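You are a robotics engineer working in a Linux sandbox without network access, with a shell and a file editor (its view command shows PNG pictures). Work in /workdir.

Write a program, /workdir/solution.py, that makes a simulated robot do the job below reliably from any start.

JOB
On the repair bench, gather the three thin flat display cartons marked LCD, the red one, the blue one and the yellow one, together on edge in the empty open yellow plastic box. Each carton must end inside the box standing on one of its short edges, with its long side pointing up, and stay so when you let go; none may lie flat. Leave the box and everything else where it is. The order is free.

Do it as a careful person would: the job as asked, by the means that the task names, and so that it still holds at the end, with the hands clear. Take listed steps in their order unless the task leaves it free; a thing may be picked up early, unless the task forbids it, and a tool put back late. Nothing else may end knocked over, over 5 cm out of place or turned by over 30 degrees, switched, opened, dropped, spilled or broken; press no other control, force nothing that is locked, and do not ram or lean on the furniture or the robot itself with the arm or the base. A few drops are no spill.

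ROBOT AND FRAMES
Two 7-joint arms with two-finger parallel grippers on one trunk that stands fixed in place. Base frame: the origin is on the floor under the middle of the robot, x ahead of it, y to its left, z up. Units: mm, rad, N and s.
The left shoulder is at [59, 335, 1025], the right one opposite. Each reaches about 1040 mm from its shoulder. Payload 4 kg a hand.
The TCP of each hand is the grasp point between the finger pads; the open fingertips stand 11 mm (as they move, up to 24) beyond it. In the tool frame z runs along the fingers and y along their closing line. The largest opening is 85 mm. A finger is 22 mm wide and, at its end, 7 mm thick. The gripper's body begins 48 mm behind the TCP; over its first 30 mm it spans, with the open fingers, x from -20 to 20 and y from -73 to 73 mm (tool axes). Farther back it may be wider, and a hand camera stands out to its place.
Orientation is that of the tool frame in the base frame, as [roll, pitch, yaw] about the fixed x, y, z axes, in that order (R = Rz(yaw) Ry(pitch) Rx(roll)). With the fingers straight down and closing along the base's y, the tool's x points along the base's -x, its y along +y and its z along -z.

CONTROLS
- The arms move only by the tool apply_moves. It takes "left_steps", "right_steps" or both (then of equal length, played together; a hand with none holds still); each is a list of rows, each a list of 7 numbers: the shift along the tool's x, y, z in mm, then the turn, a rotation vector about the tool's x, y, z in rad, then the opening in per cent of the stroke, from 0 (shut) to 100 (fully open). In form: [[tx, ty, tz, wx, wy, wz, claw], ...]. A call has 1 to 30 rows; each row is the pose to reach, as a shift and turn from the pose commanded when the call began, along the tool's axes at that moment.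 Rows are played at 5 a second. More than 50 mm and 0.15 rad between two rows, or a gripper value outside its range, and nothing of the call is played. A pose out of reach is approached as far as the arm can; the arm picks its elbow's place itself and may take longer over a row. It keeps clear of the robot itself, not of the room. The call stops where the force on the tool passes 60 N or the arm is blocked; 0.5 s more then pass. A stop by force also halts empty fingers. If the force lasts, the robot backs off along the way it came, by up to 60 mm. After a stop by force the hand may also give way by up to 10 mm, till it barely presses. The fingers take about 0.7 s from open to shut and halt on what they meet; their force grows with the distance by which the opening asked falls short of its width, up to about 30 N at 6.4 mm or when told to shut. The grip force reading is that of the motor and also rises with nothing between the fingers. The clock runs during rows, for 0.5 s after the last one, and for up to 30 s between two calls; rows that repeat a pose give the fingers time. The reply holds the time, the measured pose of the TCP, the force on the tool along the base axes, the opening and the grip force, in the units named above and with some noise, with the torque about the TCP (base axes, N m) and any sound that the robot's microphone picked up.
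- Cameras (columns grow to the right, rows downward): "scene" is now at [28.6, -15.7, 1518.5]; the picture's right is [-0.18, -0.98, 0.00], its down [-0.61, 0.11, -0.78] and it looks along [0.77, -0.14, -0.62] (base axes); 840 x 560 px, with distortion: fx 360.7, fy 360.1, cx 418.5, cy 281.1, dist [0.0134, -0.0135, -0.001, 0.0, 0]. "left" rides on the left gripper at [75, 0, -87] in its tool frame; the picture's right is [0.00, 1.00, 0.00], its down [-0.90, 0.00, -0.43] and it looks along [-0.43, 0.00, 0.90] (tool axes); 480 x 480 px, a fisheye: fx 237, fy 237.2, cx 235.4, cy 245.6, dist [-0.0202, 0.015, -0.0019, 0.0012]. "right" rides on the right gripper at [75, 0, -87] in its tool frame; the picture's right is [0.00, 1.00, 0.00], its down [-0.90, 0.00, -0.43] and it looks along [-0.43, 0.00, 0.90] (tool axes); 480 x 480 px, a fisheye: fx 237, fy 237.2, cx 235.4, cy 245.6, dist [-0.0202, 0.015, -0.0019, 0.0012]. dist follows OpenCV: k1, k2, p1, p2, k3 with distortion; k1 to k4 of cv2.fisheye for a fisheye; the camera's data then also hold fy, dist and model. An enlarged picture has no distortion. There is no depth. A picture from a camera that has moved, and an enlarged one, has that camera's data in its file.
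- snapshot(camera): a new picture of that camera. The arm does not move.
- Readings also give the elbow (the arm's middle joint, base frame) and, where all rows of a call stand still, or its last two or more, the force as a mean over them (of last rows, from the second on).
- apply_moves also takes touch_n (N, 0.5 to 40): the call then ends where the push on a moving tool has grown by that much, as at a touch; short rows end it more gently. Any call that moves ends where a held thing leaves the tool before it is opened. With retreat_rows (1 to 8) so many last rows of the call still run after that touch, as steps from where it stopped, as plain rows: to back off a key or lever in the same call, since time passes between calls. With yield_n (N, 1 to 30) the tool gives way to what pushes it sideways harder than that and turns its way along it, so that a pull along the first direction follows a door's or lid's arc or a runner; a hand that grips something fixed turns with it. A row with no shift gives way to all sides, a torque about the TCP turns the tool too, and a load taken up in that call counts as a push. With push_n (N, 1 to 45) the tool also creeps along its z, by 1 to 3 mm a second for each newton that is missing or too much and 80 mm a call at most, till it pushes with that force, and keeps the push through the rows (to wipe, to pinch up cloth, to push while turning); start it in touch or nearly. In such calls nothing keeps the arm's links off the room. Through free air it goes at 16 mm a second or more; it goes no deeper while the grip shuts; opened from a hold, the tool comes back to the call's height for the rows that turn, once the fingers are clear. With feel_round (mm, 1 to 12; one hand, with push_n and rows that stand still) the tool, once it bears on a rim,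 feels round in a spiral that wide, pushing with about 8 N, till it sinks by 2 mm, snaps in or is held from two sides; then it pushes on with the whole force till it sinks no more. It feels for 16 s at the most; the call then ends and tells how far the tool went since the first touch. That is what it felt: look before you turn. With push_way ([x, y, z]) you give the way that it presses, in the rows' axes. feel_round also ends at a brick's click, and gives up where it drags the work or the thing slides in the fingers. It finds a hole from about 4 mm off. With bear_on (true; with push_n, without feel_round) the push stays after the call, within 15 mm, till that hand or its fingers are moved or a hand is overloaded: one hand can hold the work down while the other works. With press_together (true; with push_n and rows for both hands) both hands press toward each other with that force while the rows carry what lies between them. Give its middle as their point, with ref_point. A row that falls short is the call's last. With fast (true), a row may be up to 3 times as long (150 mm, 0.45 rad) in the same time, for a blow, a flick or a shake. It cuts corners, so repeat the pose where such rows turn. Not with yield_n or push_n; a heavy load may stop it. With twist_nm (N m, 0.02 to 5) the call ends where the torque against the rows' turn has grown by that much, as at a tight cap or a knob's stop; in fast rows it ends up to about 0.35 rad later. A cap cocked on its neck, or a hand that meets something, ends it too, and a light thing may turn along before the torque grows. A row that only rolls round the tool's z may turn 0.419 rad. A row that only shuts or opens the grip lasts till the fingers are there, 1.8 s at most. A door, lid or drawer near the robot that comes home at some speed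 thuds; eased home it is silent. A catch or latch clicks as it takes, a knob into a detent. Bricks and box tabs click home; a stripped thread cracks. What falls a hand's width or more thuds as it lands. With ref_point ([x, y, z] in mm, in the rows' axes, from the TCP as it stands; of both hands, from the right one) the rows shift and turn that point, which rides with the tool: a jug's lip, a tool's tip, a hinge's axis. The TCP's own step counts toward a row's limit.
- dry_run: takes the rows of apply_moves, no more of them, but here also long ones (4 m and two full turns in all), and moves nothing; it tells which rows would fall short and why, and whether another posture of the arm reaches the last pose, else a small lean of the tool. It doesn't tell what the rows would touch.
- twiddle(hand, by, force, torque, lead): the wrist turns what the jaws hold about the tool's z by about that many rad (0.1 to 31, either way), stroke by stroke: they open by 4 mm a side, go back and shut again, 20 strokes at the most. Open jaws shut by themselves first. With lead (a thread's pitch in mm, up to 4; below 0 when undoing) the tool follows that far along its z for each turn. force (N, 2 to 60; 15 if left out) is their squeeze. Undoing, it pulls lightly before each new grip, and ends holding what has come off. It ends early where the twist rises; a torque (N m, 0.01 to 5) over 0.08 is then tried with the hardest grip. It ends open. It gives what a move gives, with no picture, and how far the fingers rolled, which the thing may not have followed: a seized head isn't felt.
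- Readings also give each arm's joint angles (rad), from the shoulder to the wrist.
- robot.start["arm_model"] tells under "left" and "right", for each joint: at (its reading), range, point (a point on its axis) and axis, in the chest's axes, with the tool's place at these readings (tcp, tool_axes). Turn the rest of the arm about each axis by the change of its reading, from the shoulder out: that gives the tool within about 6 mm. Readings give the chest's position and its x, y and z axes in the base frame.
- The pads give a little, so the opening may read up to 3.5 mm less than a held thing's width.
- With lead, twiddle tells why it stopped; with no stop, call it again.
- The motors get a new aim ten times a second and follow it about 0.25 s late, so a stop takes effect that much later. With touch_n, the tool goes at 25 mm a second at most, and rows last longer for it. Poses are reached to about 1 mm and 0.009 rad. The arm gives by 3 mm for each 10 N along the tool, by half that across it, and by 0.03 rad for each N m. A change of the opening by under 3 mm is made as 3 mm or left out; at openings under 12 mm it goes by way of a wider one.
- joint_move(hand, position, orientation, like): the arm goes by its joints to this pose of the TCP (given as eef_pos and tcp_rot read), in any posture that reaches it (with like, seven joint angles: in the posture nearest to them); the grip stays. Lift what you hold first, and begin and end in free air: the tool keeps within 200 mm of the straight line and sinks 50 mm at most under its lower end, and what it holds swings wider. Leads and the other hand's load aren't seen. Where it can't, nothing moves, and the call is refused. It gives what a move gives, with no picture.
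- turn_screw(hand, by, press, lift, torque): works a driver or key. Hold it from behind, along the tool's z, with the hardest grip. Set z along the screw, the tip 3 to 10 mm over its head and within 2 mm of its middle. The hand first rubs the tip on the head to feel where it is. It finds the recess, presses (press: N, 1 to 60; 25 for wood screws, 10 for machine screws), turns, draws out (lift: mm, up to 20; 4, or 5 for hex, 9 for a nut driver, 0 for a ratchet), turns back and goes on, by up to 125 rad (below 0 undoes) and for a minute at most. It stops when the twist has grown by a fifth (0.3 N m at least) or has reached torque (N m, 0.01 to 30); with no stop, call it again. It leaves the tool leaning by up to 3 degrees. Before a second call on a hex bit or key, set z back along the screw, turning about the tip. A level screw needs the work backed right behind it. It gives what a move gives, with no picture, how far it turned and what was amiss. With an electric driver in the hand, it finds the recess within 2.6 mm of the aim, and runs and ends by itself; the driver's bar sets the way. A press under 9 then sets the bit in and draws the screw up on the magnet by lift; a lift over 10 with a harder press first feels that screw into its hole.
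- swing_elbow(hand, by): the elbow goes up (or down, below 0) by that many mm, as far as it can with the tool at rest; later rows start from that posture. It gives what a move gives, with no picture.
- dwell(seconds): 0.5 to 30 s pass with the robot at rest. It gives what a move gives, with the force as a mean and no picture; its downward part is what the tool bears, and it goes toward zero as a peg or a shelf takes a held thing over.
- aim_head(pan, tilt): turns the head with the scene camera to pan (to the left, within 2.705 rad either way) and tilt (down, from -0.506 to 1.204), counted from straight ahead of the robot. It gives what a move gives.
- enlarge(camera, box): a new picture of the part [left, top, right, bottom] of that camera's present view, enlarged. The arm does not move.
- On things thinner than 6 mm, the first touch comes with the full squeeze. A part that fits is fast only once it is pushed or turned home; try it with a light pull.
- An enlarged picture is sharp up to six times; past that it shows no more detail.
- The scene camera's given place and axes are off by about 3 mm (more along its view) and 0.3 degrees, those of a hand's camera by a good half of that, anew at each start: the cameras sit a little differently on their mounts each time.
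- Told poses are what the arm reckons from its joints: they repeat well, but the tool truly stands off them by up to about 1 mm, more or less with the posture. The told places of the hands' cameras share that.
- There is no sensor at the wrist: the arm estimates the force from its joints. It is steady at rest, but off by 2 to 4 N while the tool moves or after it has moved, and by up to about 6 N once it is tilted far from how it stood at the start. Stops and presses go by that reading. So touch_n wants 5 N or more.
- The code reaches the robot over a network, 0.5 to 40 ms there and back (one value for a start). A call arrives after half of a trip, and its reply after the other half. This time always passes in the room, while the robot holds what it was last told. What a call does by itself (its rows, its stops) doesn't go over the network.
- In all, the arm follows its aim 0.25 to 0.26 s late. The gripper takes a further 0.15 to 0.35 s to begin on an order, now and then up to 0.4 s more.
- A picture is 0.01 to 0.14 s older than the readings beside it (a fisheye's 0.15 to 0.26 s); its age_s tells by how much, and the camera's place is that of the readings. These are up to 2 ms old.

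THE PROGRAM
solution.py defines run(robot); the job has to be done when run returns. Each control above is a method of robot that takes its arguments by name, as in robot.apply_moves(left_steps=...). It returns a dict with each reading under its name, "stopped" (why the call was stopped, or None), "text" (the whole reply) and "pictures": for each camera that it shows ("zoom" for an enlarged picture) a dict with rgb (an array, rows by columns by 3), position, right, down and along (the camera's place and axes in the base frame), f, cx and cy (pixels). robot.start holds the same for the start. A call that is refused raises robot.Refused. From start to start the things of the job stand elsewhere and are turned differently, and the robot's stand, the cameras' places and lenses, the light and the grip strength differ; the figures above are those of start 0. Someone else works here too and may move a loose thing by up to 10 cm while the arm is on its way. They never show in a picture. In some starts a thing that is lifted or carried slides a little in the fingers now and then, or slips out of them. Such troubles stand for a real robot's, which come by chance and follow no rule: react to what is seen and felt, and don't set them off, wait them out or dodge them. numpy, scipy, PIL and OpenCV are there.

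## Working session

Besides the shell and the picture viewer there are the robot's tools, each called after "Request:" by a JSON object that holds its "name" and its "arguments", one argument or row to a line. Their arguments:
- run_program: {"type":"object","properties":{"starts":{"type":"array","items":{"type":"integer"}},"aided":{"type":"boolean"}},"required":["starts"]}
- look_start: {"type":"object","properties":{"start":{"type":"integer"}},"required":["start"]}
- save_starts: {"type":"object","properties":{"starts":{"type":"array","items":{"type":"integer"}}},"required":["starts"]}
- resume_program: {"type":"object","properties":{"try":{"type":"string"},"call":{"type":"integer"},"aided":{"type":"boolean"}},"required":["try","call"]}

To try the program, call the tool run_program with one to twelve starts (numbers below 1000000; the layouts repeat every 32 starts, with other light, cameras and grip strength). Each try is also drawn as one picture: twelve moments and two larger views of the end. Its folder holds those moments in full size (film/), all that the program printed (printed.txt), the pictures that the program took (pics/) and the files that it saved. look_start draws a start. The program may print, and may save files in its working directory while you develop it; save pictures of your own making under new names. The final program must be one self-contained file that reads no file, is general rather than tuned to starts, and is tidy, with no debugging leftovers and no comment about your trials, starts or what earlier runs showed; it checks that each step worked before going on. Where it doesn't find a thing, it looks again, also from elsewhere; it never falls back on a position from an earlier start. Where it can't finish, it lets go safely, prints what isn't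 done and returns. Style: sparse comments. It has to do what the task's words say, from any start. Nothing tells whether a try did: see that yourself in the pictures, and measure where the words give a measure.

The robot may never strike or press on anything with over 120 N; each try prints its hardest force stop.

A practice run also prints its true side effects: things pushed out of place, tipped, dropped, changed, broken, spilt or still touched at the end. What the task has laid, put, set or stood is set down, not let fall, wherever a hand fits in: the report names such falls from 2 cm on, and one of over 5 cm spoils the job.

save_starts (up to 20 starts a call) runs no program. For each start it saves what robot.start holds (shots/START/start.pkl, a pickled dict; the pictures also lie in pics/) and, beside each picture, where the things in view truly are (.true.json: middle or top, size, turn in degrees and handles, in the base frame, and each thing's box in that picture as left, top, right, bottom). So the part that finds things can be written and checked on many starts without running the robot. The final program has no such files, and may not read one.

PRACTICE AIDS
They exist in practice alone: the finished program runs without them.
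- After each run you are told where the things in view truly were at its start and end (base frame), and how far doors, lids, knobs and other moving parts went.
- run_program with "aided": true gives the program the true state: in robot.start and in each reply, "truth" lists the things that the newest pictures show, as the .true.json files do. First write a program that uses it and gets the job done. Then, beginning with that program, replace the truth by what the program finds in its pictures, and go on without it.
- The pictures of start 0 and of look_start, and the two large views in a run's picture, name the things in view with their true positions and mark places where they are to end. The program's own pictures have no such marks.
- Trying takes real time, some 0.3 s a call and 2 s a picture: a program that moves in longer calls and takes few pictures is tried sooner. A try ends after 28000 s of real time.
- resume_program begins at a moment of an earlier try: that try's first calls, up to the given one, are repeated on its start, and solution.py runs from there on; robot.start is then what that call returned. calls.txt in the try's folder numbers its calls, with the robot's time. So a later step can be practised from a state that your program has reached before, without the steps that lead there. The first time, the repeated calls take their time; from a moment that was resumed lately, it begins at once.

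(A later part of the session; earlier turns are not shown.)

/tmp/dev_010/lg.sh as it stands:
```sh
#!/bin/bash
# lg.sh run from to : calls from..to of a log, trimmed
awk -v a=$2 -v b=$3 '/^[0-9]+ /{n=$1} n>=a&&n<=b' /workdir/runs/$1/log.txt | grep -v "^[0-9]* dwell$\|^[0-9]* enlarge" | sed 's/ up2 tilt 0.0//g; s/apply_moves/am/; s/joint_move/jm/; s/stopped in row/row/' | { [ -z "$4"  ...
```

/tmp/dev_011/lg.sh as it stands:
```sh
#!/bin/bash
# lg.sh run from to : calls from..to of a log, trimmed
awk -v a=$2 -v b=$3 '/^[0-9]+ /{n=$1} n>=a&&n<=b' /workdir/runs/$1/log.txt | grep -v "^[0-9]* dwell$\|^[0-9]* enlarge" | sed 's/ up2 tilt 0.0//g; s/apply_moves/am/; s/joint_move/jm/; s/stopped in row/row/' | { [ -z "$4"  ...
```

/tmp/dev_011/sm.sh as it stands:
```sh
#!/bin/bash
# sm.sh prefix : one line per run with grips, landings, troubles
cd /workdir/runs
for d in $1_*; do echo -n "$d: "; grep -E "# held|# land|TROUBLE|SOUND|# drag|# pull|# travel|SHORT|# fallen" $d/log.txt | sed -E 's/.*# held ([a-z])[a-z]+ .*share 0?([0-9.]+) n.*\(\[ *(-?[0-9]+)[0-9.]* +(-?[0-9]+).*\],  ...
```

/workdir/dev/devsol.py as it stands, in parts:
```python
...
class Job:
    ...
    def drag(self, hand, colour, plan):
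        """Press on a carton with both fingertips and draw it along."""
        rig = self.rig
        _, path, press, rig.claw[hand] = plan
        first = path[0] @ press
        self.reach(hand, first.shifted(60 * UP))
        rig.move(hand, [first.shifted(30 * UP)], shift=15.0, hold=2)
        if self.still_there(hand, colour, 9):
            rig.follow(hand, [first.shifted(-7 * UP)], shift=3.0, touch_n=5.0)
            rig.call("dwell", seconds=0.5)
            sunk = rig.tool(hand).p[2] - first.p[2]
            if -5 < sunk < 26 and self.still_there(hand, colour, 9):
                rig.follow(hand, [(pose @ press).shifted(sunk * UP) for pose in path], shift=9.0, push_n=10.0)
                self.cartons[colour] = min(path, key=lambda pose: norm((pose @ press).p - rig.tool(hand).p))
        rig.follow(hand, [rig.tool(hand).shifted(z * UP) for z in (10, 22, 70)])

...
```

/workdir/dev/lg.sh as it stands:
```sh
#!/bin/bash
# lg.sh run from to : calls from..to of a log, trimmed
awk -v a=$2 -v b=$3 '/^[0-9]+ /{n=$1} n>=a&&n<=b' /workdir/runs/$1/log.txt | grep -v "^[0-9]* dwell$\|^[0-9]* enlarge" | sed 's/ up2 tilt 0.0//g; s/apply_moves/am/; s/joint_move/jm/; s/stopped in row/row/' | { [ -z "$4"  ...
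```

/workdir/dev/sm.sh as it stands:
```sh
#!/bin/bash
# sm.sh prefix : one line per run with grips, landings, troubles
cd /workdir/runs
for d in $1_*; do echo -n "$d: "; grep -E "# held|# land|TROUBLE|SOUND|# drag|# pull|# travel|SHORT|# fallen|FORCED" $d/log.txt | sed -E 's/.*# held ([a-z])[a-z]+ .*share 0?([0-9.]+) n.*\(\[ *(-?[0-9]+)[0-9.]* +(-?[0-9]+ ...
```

Request:
{"name": "run_program", "arguments": {
  "starts": [0,1,6,8,10,11,13,19,20,21,22,23],
  "aided": true
}}

```text
start 0: the program ran to its end; ended at 537 s after 326 calls; force stops 0; side effects: none; picture: runs/012_start0/film.png
truly, at the start (base frame, mm): display carton middle [827.0, 148.0, 812.0], turned -111.0 degrees; dead cell box top [854.0, -45.0, 804.0], turned 71.0 degrees; display carton middle [904.0, -350.0, 812.0], turned 66.0 degrees; display carton middle [886.0, 446.0, 812.0], turned -19.0 degrees; used-battery box middle [854.0, -45.0, 835.0], turned 71.0 degrees
truly, at the end (base frame, mm): display carton middle [832.0, 14.0, 889.0], turned 166.0 degrees; dead cell box top [855.0, -41.0, 804.0], turned 73.0 degrees; display carton middle [874.0, -102.0, 889.0], turned -17.0 degrees; display carton middle [873.0, -42.0, 889.0], turned -14.0 degrees
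truly, parts that move: tool drawer slides from 0 (shut) to 340 (open) mm: 0 at the start, 0 to 0 on the way, 0 at the end; left cupboard door turns from 0 (shut) to 100 (open) degrees: 0 at the start, 0 to 0 on the way, 0 at the end; tare key slides from 0 (shut) to 2 (open) mm: -0 at the start, -0 to -0 on the way, -0 at the end; multimeter dial turns from 0 (shut) to 60 (open) degrees: 0 at the start, 0 to 0 on the way, 0 at the end; display drawer slides from 0 (shut) to 340 (open) mm: 0 at the start, 0 to 0 on the way, 0 at the end
forced drop A 0 0.67
Looking again: the red carton did not get through (forced).
Looking again: the blue carton did not get through (stopped in row 14 (right hand): the held thing left the tool; the commanded pose is now the measured one).
Looking again: the yellow carton did not get through (stopped in row 7 (left hand): the held thing left the tool; the commanded pose is now the measured one).
Looking again: the red carton is no longer where it was.
All three cartons stand in the box.
calls 326 real 596 s

start 1: the program ran to its end; ended at 464 s after 300 calls; force stops 0; side effects: display box on the floor; picture: runs/012_start1/film.png
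truly, at the start (base frame, mm): display carton middle [780.0, 200.0, 812.0], turned -90.0 degrees; dead cell box top [762.0, 8.0, 804.0], turned -98.0 degrees; display carton middle [799.0, -277.0, 812.0], turned 39.0 degrees; display carton middle [839.0, 344.0, 812.0], turned 57.0 degrees; used-battery box middle [762.0, 8.0, 835.0], turned -98.0 degrees
truly, at the end (base frame, mm): display carton middle [781.0, 5.0, 889.0], turned 173.0 degrees; dead cell box top [762.0, 8.0, 804.0], turned -98.0 degrees; display carton middle [295.0, 52.0, 12.0], turned 51.0 degrees; display carton middle [733.0, 58.0, 889.0], turned -7.0 degrees
truly, parts that move: left cupboard door turns from 0 (shut) to 100 (open) degrees: 0 at the start, 0 to 0 on the way, 0 at the end; tare key slides from 0 (shut) to 2 (open) mm: -0 at the start, -0 to -0 on the way, -0 at the end; tool drawer slides from 0 (shut) to 340 (open) mm: 0 at the start, 0 to 0 on the way, 0 at the end
forced drop B 1 0.52
Looking again: the blue carton did not get through (forced).
Not seen standing in the box: blue.
calls 300 real 512 s

start 6: the program ran to its end; ended at 301 s after 196 calls; force stops 0; side effects: none; picture: runs/012_start6/film.png
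truly, at the start (base frame, mm): display carton middle [830.0, 150.0, 812.0], turned -90.0 degrees; dead cell box top [833.0, -51.0, 804.0], turned -153.0 degrees; display carton middle [849.0, -327.0, 812.0], turned -1.0 degrees; display carton middle [766.0, 340.0, 812.0], turned -20.0 degrees
truly, at the end (base frame, mm): display carton middle [845.0, -46.0, 889.0], turned 14.0 degrees; dead cell box top [833.0, -51.0, 804.0], turned -153.0 degrees; display carton middle [848.0, -113.0, 889.0], turned 21.0 degrees; display carton middle [789.0, -9.0, 889.0], turned 14.0 degrees
truly, parts that move: tool drawer slides from 0 (shut) to 340 (open) mm: 0 at the start, 0 to 0 on the way, 0 at the end; tare key slides from 0 (shut) to 2 (open) mm: -0 at the start, -0 to -0 on the way, -0 at the end; right cupboard door turns from 0 (shut) to 100 (open) degrees: 0 at the start, 0 to 0 on the way, 0 at the end; display drawer slides from 0 (shut) to 340 (open) mm: 0 at the start, 0 to 0 on the way, 0 at the end
forced drop C 2 1.00
Looking again: the yellow carton did not get through (forced).
All three cartons stand in the box.
calls 196 real 327 s

start 8: the program ran to its end; ended at 469 s after 277 calls; force stops 0; side effects: none; picture: runs/012_start8/film.png
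truly, at the start (base frame, mm): display carton middle [806.0, 173.0, 812.0], turned -87.0 degrees; dead cell box top [834.0, -68.0, 804.0], turned -23.0 degrees; display carton middle [882.0, -401.0, 812.0], turned -128.0 degrees; display carton middle [872.0, 343.0, 812.0], turned 84.0 degrees; used-battery box middle [834.0, -68.0, 835.0], turned -23.0 degrees
truly, at the end (base frame, mm): display carton middle [835.0, -116.0, 889.0], turned -18.0 degrees; dead cell box top [825.0, -114.0, 804.0], turned -21.0 degrees; display carton middle [789.0, -163.0, 889.0], turned 170.0 degrees; display carton middle [831.0, -48.0, 889.0], turned -17.0 degrees
truly, parts that move: tool drawer slides from 0 (shut) to 340 (open) mm: 0 at the start, 0 to 0 on the way, 0 at the end; tare key slides from 0 (shut) to 2 (open) mm: -0 at the start, -0 to -0 on the way, -0 at the end; right cupboard door turns from 0 (shut) to 100 (open) degrees: 0 at the start, 0 to 0 on the way, 0 at the end; left cupboard door turns from 0 (shut) to 100 (open) degrees: 0 at the start, 0 to 0 on the way, 0 at the end; display drawer slides from 0 (shut) to 340 (open) mm: 0 at the start, 0 to 0 on the way, 0 at the end
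Looking again: the blue carton did not get through (stopped in row 7 (right hand): the held thing left the tool; the commanded pose is now the measured one).
forced drop C 2 1.00
Looking again: the yellow carton did not get through (forced).
All three cartons stand in the box.
calls 277 real 516 s

start 10: the program ran to its end; ended at 356 s after 219 calls; force stops 0; side effects: none; picture: runs/012_start10/film.png
truly, at the start (base frame, mm): display carton middle [870.0, 158.0, 812.0], turned -97.0 degrees; dead cell box top [803.0, -75.0, 804.0], turned -100.0 degrees; display carton middle [830.0, -366.0, 812.0], turned -12.0 degrees; display carton middle [833.0, 320.0, 812.0], turned -27.0 degrees
truly, at the end (base frame, mm): display carton middle [822.0, -78.0, 889.0], turned 170.0 degrees; dead cell box top [803.0, -75.0, 804.0], turned -101.0 degrees; display carton middle [758.0, -112.0, 889.0], turned -11.0 degrees; display carton middle [777.0, -24.0, 889.0], turned -7.0 degrees
truly, parts that move: tool drawer slides from 0 (shut) to 340 (open) mm: 0 at the start, 0 to 0 on the way, 0 at the end; tare key slides from 0 (shut) to 2 (open) mm: -0 at the start, -0 to -0 on the way, -0 at the end; left cupboard door turns from 0 (shut) to 100 (open) degrees: 0 at the start, 0 to 0 on the way, 0 at the end; display drawer slides from 0 (shut) to 340 (open) mm: 0 at the start, 0 to 0 on the way, 0 at the end
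forced drop A 2 0.80
Looking again: the yellow carton did not get through (forced).
All three cartons stand in the box.
calls 219 real 362 s

start 11: the program ran to its end; ended at 658 s after 467 calls; force stops 0; side effects: none; picture: runs/012_start11/film.png
truly, at the start (base frame, mm): display carton middle [722.0, 153.0, 812.0], turned 50.0 degrees; dead cell box top [745.0, -46.0, 804.0], turned 98.0 degrees; display carton middle [842.0, -317.0, 812.0], turned 56.0 degrees; display carton middle [774.0, 408.0, 812.0], turned -139.0 degrees; used-battery box middle [745.0, -46.0, 835.0], turned 98.0 degrees
truly, at the end (base frame, mm): display carton middle [694.0, -39.0, 889.0], turned -4.0 degrees; dead cell box top [727.0, -86.0, 804.0], turned 86.0 degrees; display carton middle [689.0, -130.0, 889.0], turned -3.0 degrees; display carton middle [742.0, -86.0, 889.0], turned 176.0 degrees
truly, parts that move: tare key slides from 0 (shut) to 2 (open) mm: -0 at the start, -0 to -0 on the way, -0 at the end; right cupboard door turns from 0 (shut) to 100 (open) degrees: 0 at the start, 0 to 0 on the way, 0 at the end; left cupboard door turns from 0 (shut) to 100 (open) degrees: 0 at the start, 0 to 0 on the way, 0 at the end; tool drawer slides from 0 (shut) to 340 (open) mm: 0 at the start, 0 to 0 on the way, 0 at the end; display drawer slides from 0 (shut) to 340 (open) mm: 0 at the start, 0 to 0 on the way, 0 at the end
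forced drop B 1 0.75
Looking again: the blue carton did not get through (forced).
Looking again: the yellow carton does not go into the box.
All three cartons stand in the box.
calls 467 real 742 s

start 13: the program ran to its end; ended at 358 s after 222 calls; force stops 0; side effects: none; picture: runs/012_start13/film.png
truly, at the start (base frame, mm): display carton middle [955.0, 201.0, 812.0], turned 175.0 degrees; display carton middle [946.0, -306.0, 812.0], turned -8.0 degrees; display carton middle [816.0, 406.0, 812.0], turned 38.0 degrees
truly, at the end (base frame, mm): display carton middle [905.0, -1.0, 889.0], turned 169.0 degrees; display carton middle [896.0, -135.0, 889.0], turned -21.0 degrees; display carton middle [902.0, -69.0, 889.0], turned -25.0 degrees
truly, parts that move: left cupboard door turns from 0 (shut) to 100 (open) degrees: 0 at the start, 0 to 0 on the way, 0 at the end; tool drawer slides from 0 (shut) to 340 (open) mm: 0 at the start, 0 to 0 on the way, 0 at the end; display drawer slides from 0 (shut) to 340 (open) mm: 0 at the start, 0 to 0 on the way, 0 at the end
forced drop A 1 0.65
Looking again: the red carton did not get through (forced).
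All three cartons stand in the box.
calls 222 real 376 s

start 19: the program ran to its end; ended at 439 s after 275 calls; force stops 0; side effects: none; picture: runs/012_start19/film.png
truly, at the start (base frame, mm): display carton middle [885.0, 246.0, 812.0], turned -87.0 degrees; dead cell box top [820.0, -52.0, 804.0], turned -158.0 degrees; display carton middle [853.0, -435.0, 812.0], turned -117.0 degrees; display carton middle [834.0, 392.0, 812.0], turned -64.0 degrees
truly, at the end (base frame, mm): display carton middle [825.0, -48.0, 889.0], turned 17.0 degrees; display carton middle [830.0, -114.0, 889.0], turned -159.0 degrees; display carton middle [781.0, 5.0, 889.0], turned 21.0 degrees
truly, parts that move: tool drawer slides from 0 (shut) to 340 (open) mm: 0 at the start, 0 to 0 on the way, 0 at the end; multimeter dial turns from 0 (shut) to 60 (open) degrees: 0 at the start, 0 to 0 on the way, 0 at the end; display drawer slides from 0 (shut) to 340 (open) mm: 0 at the start, 0 to 0 on the way, 0 at the end; tare key slides from 0 (shut) to 2 (open) mm: -0 at the start, -0 to -0 on the way, -0 at the end; right cupboard door turns from 0 (shut) to 100 (open) degrees: 0 at the start, 0 to 0 on the way, 0 at the end; left cupboard door turns from 0 (shut) to 100 (open) degrees: 0 at the start, 0 to 0 on the way, 0 at the end
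forced drop B 1 0.33
Looking again: the blue carton did not get through (forced).
Looking again: the yellow carton did not get through (stopped in row 11 (left hand): the held thing left the tool; the commanded pose is now the measured one).
All three cartons stand in the box.
calls 275 real 487 s

start 20: the program ran to its end; ended at 415 s after 258 calls; force stops 0; side effects: none; picture: runs/012_start20/film.png
truly, at the start (base frame, mm): display carton middle [830.0, 150.0, 812.0], turned -90.0 degrees; dead cell box top [828.0, -25.0, 804.0], turned -176.0 degrees; display carton middle [779.0, -290.0, 812.0], turned -63.0 degrees; display carton middle [852.0, 421.0, 812.0], turned -123.0 degrees
truly, at the end (base frame, mm): display carton middle [829.0, -24.0, 889.0], turned -4.0 degrees; dead cell box top [828.0, -25.0, 804.0], turned -176.0 degrees; display carton middle [847.0, -83.0, 889.0], turned -4.0 degrees; display carton middle [811.0, 37.0, 889.0], turned 177.0 degrees
truly, parts that move: tool drawer slides from 0 (shut) to 340 (open) mm: 0 at the start, 0 to 0 on the way, 0 at the end; left cupboard door turns from 0 (shut) to 100 (open) degrees: 0 at the start, 0 to 0 on the way, 0 at the end; multimeter dial turns from 0 (shut) to 60 (open) degrees: 0 at the start, 0 to 0 on the way, 0 at the end; display drawer slides from 0 (shut) to 340 (open) mm: 0 at the start, 0 to 0 on the way, 0 at the end
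forced drop A 0 0.66
Looking again: the red carton did not get through (forced).
Looking again: the yellow carton did not get through (stopped in row 13 (left hand): the held thing left the tool; the commanded pose is now the measured one).
All three cartons stand in the box.
calls 258 real 443 s

start 21: the program ran to its end; ended at 636 s after 383 calls; force stops 0; side effects: display box on the floor; display box on the floor; dead cell box was pushed out of place; picture: runs/012_start21/film.png
truly, at the start (base frame, mm): display carton middle [817.0, 160.0, 812.0], turned 82.0 degrees; dead cell box top [824.0, -55.0, 804.0], turned 1.0 degrees; display carton middle [777.0, -248.0, 812.0], turned -97.0 degrees; display carton middle [836.0, 447.0, 812.0], turned -55.0 degrees; used-battery box middle [824.0, -55.0, 835.0], turned 1.0 degrees
truly, at the end (base frame, mm): display carton middle [188.0, 293.0, 12.0], turned -108.0 degrees; dead cell box top [579.0, -44.0, 4.0], turned -68.0 degrees; display carton middle [303.0, -95.0, 12.0], turned 179.0 degrees; display carton middle [735.0, -53.0, 885.0], turned -7.0 degrees
truly, parts that move: left cupboard door turns from 0 (shut) to 100 (open) degrees: 0 at the start, 0 to 0 on the way, 0 at the end; tool drawer slides from 0 (shut) to 340 (open) mm: 0 at the start, 0 to 0 on the way, 0 at the end; multimeter dial turns from 0 (shut) to 60 (open) degrees: 0 at the start, 0 to 0 on the way, 0 at the end; display drawer slides from 0 (shut) to 340 (open) mm: 0 at the start, 0 to 0 on the way, 0 at the end
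forced drop C 0 1.00
Looking again: the blue carton did not get through (forced).
Looking again: the blue carton is no longer where it was.
Not seen standing in the box: red, blue.
calls 383 real 819 s

start 22: the program ran to its end; ended at 1766 s after 868 calls; force stops 0; side effects: dead cell box was pushed out of place; picture: runs/012_start22/film.png
truly, at the start (base frame, mm): display carton middle [914.0, 188.0, 812.0], turned -180.0 degrees; dead cell box top [902.0, -29.0, 804.0], turned 85.0 degrees; display carton middle [924.0, -276.0, 812.0], turned 129.0 degrees; display carton middle [882.0, 419.0, 812.0], turned -71.0 degrees
truly, at the end (base frame, mm): display carton middle [795.0, -19.0, 865.0], turned -180.0 degrees; dead cell box top [848.0, -22.0, 818.0], turned 90.0 degrees; display carton middle [927.0, -166.0, 812.0], turned 174.0 degrees; display carton middle [884.0, 58.0, 891.0], turned 0.0 degrees
truly, parts that move: tool drawer slides from 0 (shut) to 340 (open) mm: 0 at the start, 0 to 0 on the way, 0 at the end; left cupboard door turns from 0 (shut) to 100 (open) degrees: 0 at the start, 0 to 0 on the way, 0 at the end; multimeter dial turns from 0 (shut) to 60 (open) degrees: 0 at the start, 0 to 0 on the way, 0 at the end; display drawer slides from 0 (shut) to 340 (open) mm: 0 at the start, 0 to 0 on the way, 0 at the end
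forced drop B 0 0.65
Looking again: the red carton did not get through (forced).
Looking again: the blue carton did not get through (stopped in row 6 (right hand): the held thing left the tool; the commanded pose is now the measured one).
Looking again: the red carton is no longer where it was.
Looking again: the blue carton did not get through (stopped in row 9 (left hand): the held thing left the tool; the commanded pose is now the measured one).
Looking again: the yellow carton is no longer where it was.
Looking again: no way was found to take hold of the blue carton.
Looking again: the yellow carton does not go into the box.
Looking again: no way was found to take hold of the blue carton.
Looking again: no way was found to take hold of the blue carton.
Not seen standing in the box: red, yellow, blue.
calls 868 real 2456 s

start 23: the program ran to its end; ended at 353 s after 219 calls; force stops 0; side effects: none; picture: runs/012_start23/film.png
truly, at the start (base frame, mm): display carton middle [861.0, 123.0, 812.0], turned 88.0 degrees; dead cell box top [837.0, -58.0, 804.0], turned 116.0 degrees; display carton middle [786.0, -288.0, 812.0], turned -14.0 degrees; display carton middle [792.0, 317.0, 812.0], turned -97.0 degrees
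truly, at the end (base frame, mm): display carton middle [882.0, -61.0, 889.0], turned -7.0 degrees; display carton middle [821.0, -117.0, 889.0], turned 24.0 degrees; display carton middle [777.0, -46.0, 889.0], turned 169.0 degrees
truly, parts that move: left cupboard door turns from 0 (shut) to 100 (open) degrees: 0 at the start, 0 to 0 on the way, 0 at the end; tool drawer slides from 0 (shut) to 340 (open) mm: 0 at the start, 0 to 0 on the way, 0 at the end; display drawer slides from 0 (shut) to 340 (open) mm: 0 at the start, 0 to 0 on the way, 0 at the end
forced drop A 2 0.82
Looking again: the yellow carton did not get through (forced).
All three cartons stand in the box.
calls 219 real 369 s
```

```bash
cd /workdir/dev; ./sm.sh 012 | grep -v '^$' | sed -E 's/TROUBLE the ([a-z])[a-z]+ carton did not get through \(stop[a-z ]*/SLIP\1 /g; s/TROUBLE the ([a-z])[a-z]+ carton did not get through \(forced\)//g; s/[rby]1?\.[0-9]+\[/[/g' | cut -c1-520; cd ../runs; for d in 012_start{0,8,19,20,22}; do echo == $d; grep -B0 -A1 "left the tool" $d/log.txt | grep -v TROUBLE | sed 's/ F\[.*STOP stopped in//; s/(.*//' | grep -v '^--' | cut -c1-130; done
```

```text
012_start0: D [-25,57,56] FORCED A 0 0.67  [-39,74,68] L8.03 Fr(up1,0,.82) D [-26,61,56] SLIPb Fr(up1,0,.81) Fb(up2,1,.88) D [-29,66,55] SLIPy Fr(up1,0,.82) Fy(up2,0,.93) Fb(up2,0,.87) TROUBLE the red carton is no longer where it was Fr(up1,0,.81) Fy(up2,0,.93) Fb(up2,1,.87) D [-26,59,56] [-27,61,56] [-28,68,57] L-2.92 Fr(up1,0,.81) Fy(up2,0,.94) D [-29,55,55] [-30,61,58] [-30,60,58] L-2.70 Fr(up1,0,.82) [-26,55,56] [-27,55,55] [-28,57,56] L-4.37 
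012_start1: D [-28,60,56] [-26,63,63] [-26,63,62] L-2.37 D D [-23,49,72] [-22,51,75] FORCED B 1 0.52 S thud, thud, thud  fallen blue None fallen blue None fallen blue None fallen blue None fallen blue None fallen blue None fallen blue None fallen blue None fallen blue None fallen blue None D [-28,57,65] [-26,64,69] [-26,63,69] L-2.00 fallen blue None fallen blue None fallen blue None fallen blue None fallen blue None fallen blue None fallen blue None fallen blue None fallen blue None fallen blue None 
012_start10: D [-25,60,56] [-25,59,56] [-25,57,56] L-1.09 D [-32,61,71] [-31,59,71] [-32,59,72] L-3.91 D [-28,57,63] FORCED A 2 0.80  [-31,72,70] L5.27 Fy(up1,0,.94) [-27,54,55] [-28,55,55] [-27,54,55] L-1.18 
012_start11: D [-28,59,56] [-27,60,57] [-27,59,57] L-1.10 D [-27,58,64] [-27,57,63] FORCED B 1 0.75  [-12,69,63] L-0.79 Fr(up2,26,.78) Fb(up1,0,.94) D D [-28,53,72] [-25,56,74] [-24,56,74] L73.75 [-24,55,76] L71.75 [-25,59,79] L70.37 [-24,58,82] L70.04 TROUBLE the yellow carton does not go into the box [-27,62,83] L24.61 fallen red None Fy(up1,1,.60) Fb(up1,0,.89) fallen red None fallen red None fallen red None fallen red None fallen red None fallen red None fallen red None fallen red None fallen red None Fy(up1,1,
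012_start13: D [-28,61,64] [-28,62,64] [-27,60,63] L-0.65 D D [-28,64,55] FORCED A 1 0.65  [-25,75,59] L1.29 Fr(up1,0,.95) D [-28,66,56] [-28,66,55] [-29,66,55] L-2.68 Fr(up1,0,.95) [-27,52,63] [-28,53,63] [-27,52,63] L0.33 
012_start19: D [-28,60,63] [-31,60,69] [-31,62,70] L-1.98 D [-27,56,55] [-28,58,57] FORCED B 1 0.33  [-23,98,58] L0.38 Fb(up1,0,.86) D [-29,54,55] SLIPy Fy(up2,0,.88) Fb(up1,0,.87) [-27,55,55] [-26,55,55] [-26,54,55] L-0.94 Fy(up2,0,.92) D [-24,61,56] [-25,72,60] [-26,74,60] L-1.59 
012_start20: D [-26,57,55] FORCED A 0 0.66  [-38,73,66] L3.54 Fr(up1,0,.89) Fb(up2,0,.78) D [-26,55,56] [-27,56,56] [-27,54,55] L-0.82 Fr(up1,0,.90) D [-26,52,56] S thud SLIPy Fr(up1,0,.89) Fy(up0,2,.81) [-26,54,55] [-28,61,57] [-27,61,57] L-1.86 Fy(up0,2,.93) [-26,48,49] [-26,54,51] [-28,59,53] L-1.33 
012_start21: D [-25,62,55] [-26,62,60] FORCED C 0 1.00 S thud  Fb(up0,29,.66) D [-25,63,56] [-25,60,56] [-25,64,57] L-1.61 fallen blue None fallen blue None fallen blue None D [-27,61,55] [-25,63,59] [-28,65,59] L77.31 [-33,39,89] S thud, thud L0.82 fallen red None fallen blue None fallen red None fallen blue None fallen red None fallen blue None fallen red None fallen blue None fallen red None fallen blue None fallen red None fallen blue None fallen red None fallen blue None fallen red None fallen red None fallen 
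012_start22: D D [-27,57,64] [-26,58,64] FORCED B 0 0.65  [-25,89,65] L-0.08 Fr(up1,0,.60) D [-27,58,56] [-27,59,56] S thud SLIPb Fr(up1,0,.70) Fb(up1,0,.68) D [-26,56,56] [-25,60,61] SHORT [-26,62,61] L22.67 SHORT [-29,71,62] L17.15 fallen red None Fb(up1,0,.71) TROUBLE the red carton is no longer where it was fallen red None fallen yellow None Fb(up1,0,.74) [-28,53,71] SLIPb None fallen yellow None Fb(up1,17,.67) TROUBLE the yellow carton is no longer where it was fallen red None fallen yellow None Fb(up1,17,.68)
012_start23: D [-26,62,55] [-23,60,55] [-23,59,56] L-1.49 D D [-30,65,72] [-29,63,72] [-29,63,72] L-0.48 D [-26,59,64] FORCED A 2 0.82  [-41,74,74] L7.96 Fy(up1,0,.84) [-26,53,56] [-26,54,56] [-28,54,55] L-0.99 
012_start6: D [-26,52,63] [-27,51,63] [-27,51,63] L-0.30 D D D [-32,71,56] [-32,70,55] [-31,71,55] L-2.51 D [-27,51,64] [-27,51,64] FORCED C 2 1.00 S thud  Fy(up1,0,.83) 
012_start8: D [-27,59,55] [-28,60,55] [-29,67,57] L-3.95 D [-26,63,56] SLIPb Fb(up2,0,.96) D [-26,62,56] [-56,73,68] L-1.44 FORCED C 2 1.00  Fr(up1,0,.79) Fy(up1,0,.94) Fb(up2,0,.94) [-28,54,56] [-28,54,55] [-29,54,55] L-1.37 Fb(up2,0,.95) D [-32,55,72] [-31,53,71] [-29,57,73] L0.25 
== 012_start0
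87 apply_moves r21 t159 p[ 833.8 -218.8  960.2] row 14 
      T B[855, -41, 804] y73 C[909, -235, 812] y-17 t0
88 apply_moves r8 t162 p[ 771.2 -203.6 1067.5] F[-2.1 -2.5 -0.6] op0.0 q[-0.2  0.9 -1.1  1.6 -1.  -1.3  1.6]
129 apply_moves l17 t237 p[ 815.4  233.3 1009.2] row 7 
      T C[862, 275, 812] y-26 t0
130 apply_moves l6 t239 p[ 752.8  243.1 1069. ] F[ 0.  -2.6 -0.2] op0.0 q[-0.5  0.6 -0.9  1.8 -0.8 -0.5  1.6]
== 012_start8
96 apply_moves r21 t170 p[ 753.4 -299.   949.1] row 7 
      T C[831, -347, 812] y-15 t0
97 apply_moves r9 t172 p[ 687.8 -282.6 1059.5] F[-1.4  1.3 -0.8] op0.0 q[-0.5  0.9 -1.3  2.1 -0.8 -1.5  1.6]
== 012_start19
156 apply_moves l21 t256 p[754.9 183.4 948.1] row 11 
      T C[843, 201, 812] y18 t0
157 apply_moves l9 t258 p[ 691.   167.  1063.8] F[ 2.2  2.7 -0.5] op0.0 q[-0.2  1.  -1.4  1.8 -0.9 -1.7  1.6]
== 012_start20
153 apply_moves l20 t251 p[ 787.   207.8 1114.3] row 13 
      T C[819, 145, 885] y-1 t88 C[977, 156, 846] y-45 t89
154 joint_move l t256 p[ 559.4  491.4 1223.4] F[-1.3  1.8  0.3] op0.0 q[-0.3 -0.1  0.1  1.7 -0.4  0.6  0.7]
== 012_start22
114 apply_moves r6 t186 p[ 910.6  -79.1 1048.3] row 6 
      T C[933, -79, 885] y-3 t90
115 joint_move r t192 p[ 685.7 -458.  1083.9] F[ 1.6  1.3 -1.9] op0.0 q[-0.4  0.5 -0.   1.3 -0.4  0.9  0.8]
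249 apply_moves l25 t390 p[ 921.9  -17.1 1013.8] row 9 
      T B[894, 20, 880] y-81 C[944, -27, 885] y-10 t108
250 apply_moves l6 t392 p[ 855.1  -18.9 1062.2] F[ 0.3  1.3 -0.4] op0.0 q[ 0.3  1.  -0.6  1.1  2.   0.9 -1.8]
```

```bash
cd /workdir/dev; f() { ./lg.sh $1 $2 $3 | grep -vE "# (box|still|refit|edge|grasp|posture|fallen .* None)|jm " | sed -E 's/ spread [0-9.]+ fwd [-0-9.]+//; s/touch_n=/t/; s/; the comm.*//' | cut -c1-150; }; n=$(grep -B3 "FORCED" ../runs/012_start21/log.txt | grep -oE "^[0-9]+" | tail -1); f 012_start21 $n 175 | grep -vE "^[0-9]+ am [lr][0-9]+ t[0-9]+ p.*op(4[0-9]|8[0-9]|7[0-9]|5[0-9]|6[0-9])" | head -75
```

```text
   # FORCED C 0 1.00
48 am r7 t79 p[ 811.4 -116.7 1051.4] op23.6
      T C[839, -118, 990] y-4 t90
49 am r4 t80 p[ 811.3 -108.4 1052.4] op29.6 SOUND thud
      T B[822, -56, 804] y0 C[809, -102, 883] y0 t90
50 am r5 t82 p[ 811.4 -108.6 1052.4] op0.0
   # TROUBLE the blue carton did not get through (forced)
   # fallen blue [[817.8 -99.7 877.7] yaw -0.2 up0 tilt 29.2 share 0.66 n 142]
   # survey edge [697.4   0.  800. ] yaw -0.2 box [822.3 -56.1 835. ] yaw 1.1 | red [826.2 162.2 812. ] yaw 82.5 | yellow [846.8 451.1 812. ] yaw -54.
   # drag (1.30, [-92.    0.2   0. ], 0.00, 15, 46.00)
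62 am (cpu 1.7) l7 t111 p[830.6 160.5 907.8] op46.4
65 am l13 t5.0 t116 p[831.  159.9 848.1] op46.4 STOP row 13 (left hand): touch
      T C[818, 160, 812] y82 t0
68 am l15 push_n=10.0 t120 p[743.6 159.2 847.6] op46.7
      T C[731, 159, 812] y82 t0
      T C[727, 160, 812] y82 t0
80 am l11 t8.0 t141 p[664.4 142.9 812.3] op49.0
81 am l6 t143 p[664.5 142.3 812. ] op23.6
   # held red [[731.1 158.8 811.8] yaw 82.1 up2 tilt 0.2 share 0.94 n 195] ([-25.5  63.6   0. ], 56.23)
85 am l24 t149 p[742.4 166.4 925.7] op23.6
      T C[798, 149, 897] y29 t50
86 am l23 t154 p[788.7 134.3 963.2] op23.6
      T C[813, 123, 904] y-24 t90
   # held red [[811.9 123.6 903. ] yaw -24.4 up1 tilt 0.3 share 0.96 n 173] ([-25.3  60.4   0. ], 56.20)
      T C[812, 123, 904] y-24 t90
93 am l8 t160 p[ 817.1  -54.  1048.6] op23.6
      T C[842, -56, 986] y-3 t90
   # held red [[841.8 -55.5 984.2] yaw -3.4 up1 tilt 0.9 share 0.96 n 152] ([-25.7  64.    0. ], 57.09)
100 am l1 t161 p[ 815.7  -54.9 1041.1] op23.6
      T C[841, -57, 979] y-4 t90
101 am l16 t7.0 t165 p[816.8 -53.7 964.5] op23.6
      T C[843, -56, 902] y-3 t90
102 am l14 t5.0 t168 p[816.4 -53.6 951.4] op23.6 STOP row 14 (left hand): touch
      T C[842, -56, 889] y-4 t90
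   # land -1.61
103 am l7 t171 p[816.4 -53.6 951.5] op32.7
104 am l9 t173 p[756.  -50.1 990.1] op32.7
105 am l3 t174 p[ 720.1  -47.5 1058.1] op32.7
   # stood red [[843.4 -55.8 889. ] yaw -3.5 up1 tilt 0.0 share 0.84 n 173]
   # survey edge [698.2   0.  800. ] yaw -0.2 box [822.3 -56.1 835. ] yaw 1.1 | red [841.5 -55.7 889. ] yaw -3.5 up1 tilt 0.0 | yellow [846.7 451.3 81
   # drag (1.20, [-111.7    0.4    0. ], 0.00, 17, 46.00)
130 am (cpu 1.7) l7 t220 p[849.5 448.4 908. ] op46.4
133 am l13 t5.0 t225 p[849.8 447.7 848.1] op46.7 STOP row 13 (left hand): touch
      T C[837, 447, 812] y-55 t0
136 am l17 push_n=10.0 t230 p[742.7 447.8 847.7] op46.4
      T C[731, 448, 812] y-55 t0
      T C[727, 447, 812] y-55 t0
149 am l11 t8.0 t250 p[663.7 435.5 812.8] op49.0
150 am l6 t253 p[663.7 435.6 812.6] op23.6
   # held yellow [[729.5 448.3 812.6] yaw -55.0 share 0.94 n 216] ([-27.3  61.2  -0. ], 55.89)
154 am l19 t258 p[745.5 323.7 923.6] op23.6
      T C[795, 348, 885] y-28 t44
155 am l19 t262 p[781.9 112.5 960.6] op23.6
      T C[805, 111, 897] y-4 t90
   # held yellow [[804.5 111.1 896. ] yaw -3.5 up1 tilt 2.8 share 0.97 n 174] ([-25.8  63.4  -0. ], 59.05)
163 am l10 t266 p[ 784.8 -116.1 1112.5] op23.6
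      T C[811, -119, 1050] y-4 t90
   # held yellow [[ 813.4 -118.1 1047.2] yaw -3.6 up1 tilt 0.2 share 0.95 n 114] ([-28.6  65.4  -0. ], 59.04)
171 am l6 t269 p[ 780.2 -117.8 1044.5] op23.6
      T C[690, -41, 892] y-7 t90 B[725, -53, 804] y-6 C[707, -93, 883] y-5 t90 C[789, -119, 994] y-3 t90
172 am l16 t7.0 t271 p[ 781.2 -117.3 1032.2] op23.6 STOP row 5 (left hand): touch
      T C[790, -118, 982] y-3 t90
173 am l14 t10.0 t272 p[ 781.2 -117.2 1031.7] op23.6 STOP row 5 (left hand): touch
      T C[689, -40, 892] y-7 t90 B[724, -53, 804] y-7 C[705, -93, 883] y-6 t90 C[789, -118, 982] y-4 t90
   # land 77.31
174 am l2 t273 p[ 779.7 -118.3 1053.1] op23.6
      T C[688, -40, 892] y-7 t90 B[723, -53, 804] y-7 C[704, -92, 884] y-6 t90 C[788, -119, 1003] y-3 t90
      T C[787, -119, 1003] y-3 t90
```

View /workdir/runs/012_start21/film.png

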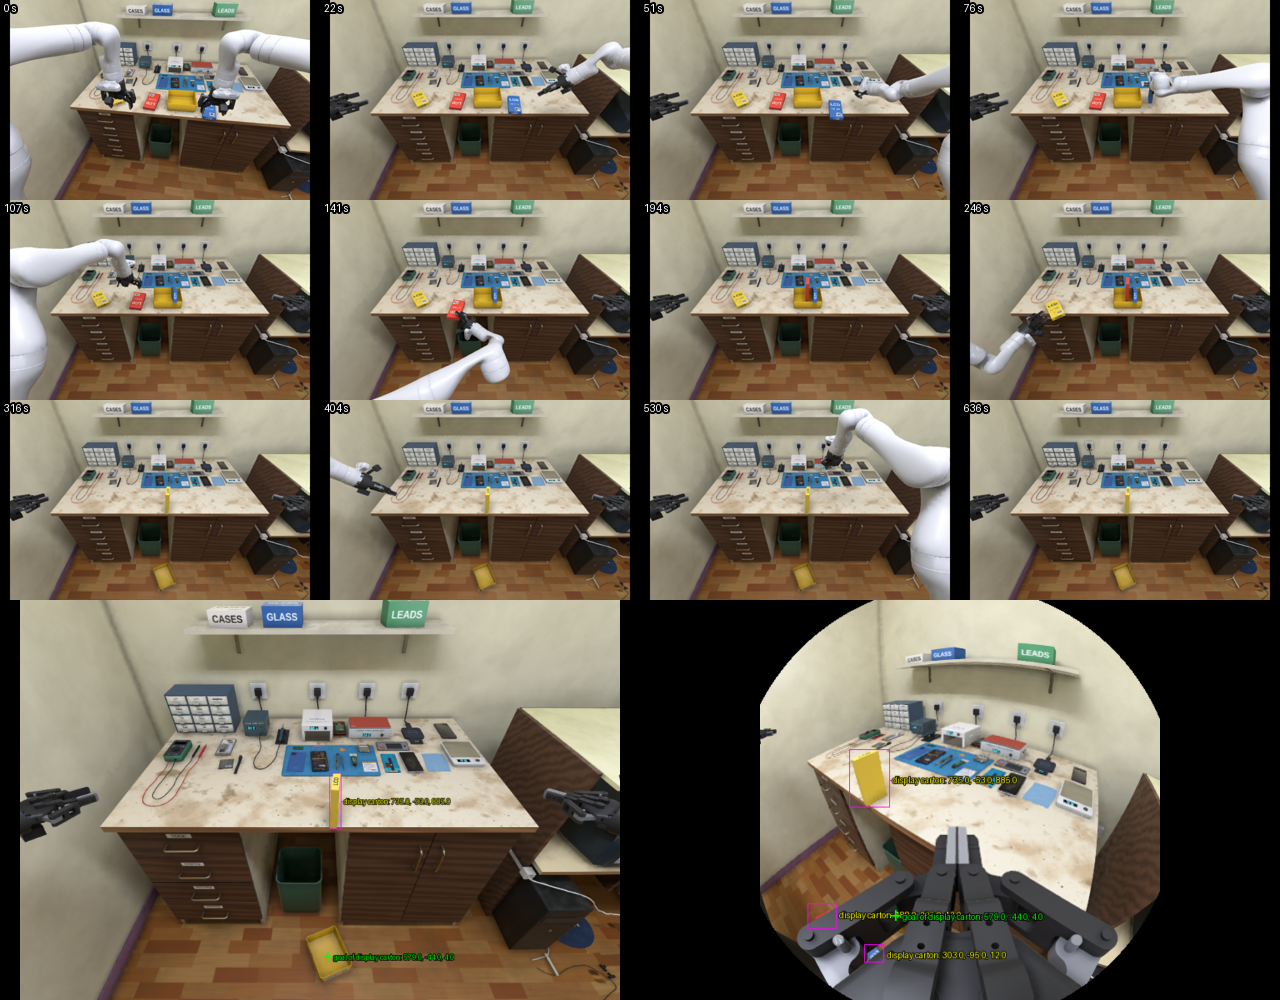

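```bash
cd /workdir/dev; f() { ./lg.sh $1 $2 $3 | grep -vE "# (box|still|edge|grasp|posture|fallen .* None)" | sed -E 's/ spread [0-9.]+ fwd [-0-9.]+//; s/touch_n=/t/; s/; the comm.*//' | cut -c1-150; }; n=$(awk '/^[0-9]+ /{n=$1} /T .*B\[8[0-9]+, -(7[5-9]|[89][0-9]|1[0-9][0-9])/{print n; exit}' ../runs/012_start8/log.txt); f 012_start8 $((n-16)) $((n+1)); echo; n=$(awk '/^[0-9]+ /{n=$1} /no longer/{print n; exit}' ../runs/012_start0/log.txt); f 012_start0 $((n-3)) $n; echo $n; python3 -c "import mujoco" 2>&1 | tail -1
```

```text
   # held yellow [[733.3 342.7 812.7] yaw 83.7 up2 tilt 0.2 share 0.87 n 188] ([-26.1  62.5  -0. ], 56.32)
136 am l24 t244 p[752.9 281.6 924.4] op23.7
      T C[803, 262, 891] y26 t49
137 am l23 t249 p[823.4 122.9 974.1] op24.1
      T C[865, 115, 892] y-16 t93
   # held yellow [[861.8 110.1 890.7] yaw -20.2 up1 tilt 11.7 share 0.77 n 122] ([-56.4  73.5  -0. ], 68.96)
141 am l5 t250 p[791.4 122.5 959.9] op24.4
      T C[847, 105, 888] y-17 t91
142 am l9 t5.0 t252 p[792.7 126.2 957.1] op24.1 STOP row 8 (left hand): touch
      T C[849, 108, 886] y-17 t90
   # land -1.44
143 am l7 t255 p[791.8 124.8 956.2] op32.8
      T C[850, 109, 885] y-17 t90
144 am l8 t257 p[821.5 118.9 937.7] op32.8
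145 am l6 t259 p[821.5 119.  937.9] op23.7
      T C[850, 109, 885] y-21 t90
   # FORCED C 2 1.00
150 am l7 t262 p[ 821.4    7.  1041. ] op23.7
      T C[835, -117, 889] y-18 t90 B[825, -114, 804] y-21 C[838, 1, 956] y-21 t90
151 am l4 t263 p[ 822.    -1.1 1041.2] op29.6
      T C[835, -116, 889] y-18 t90 C[817, 13, 885] y-20 t89

144 jm (cpu 7.0) r t267 p[ 654.7 -304.1 1019.8] op0.0
145 jm r t271 p[ 748.5   75.3 1032.7] op0.0
   # refit right red [[835.5 104.5 885. ] yaw -2.4 up1 tilt 0.0 share 0.58 n 49]
   # TROUBLE the red carton is no longer where it was
147
```

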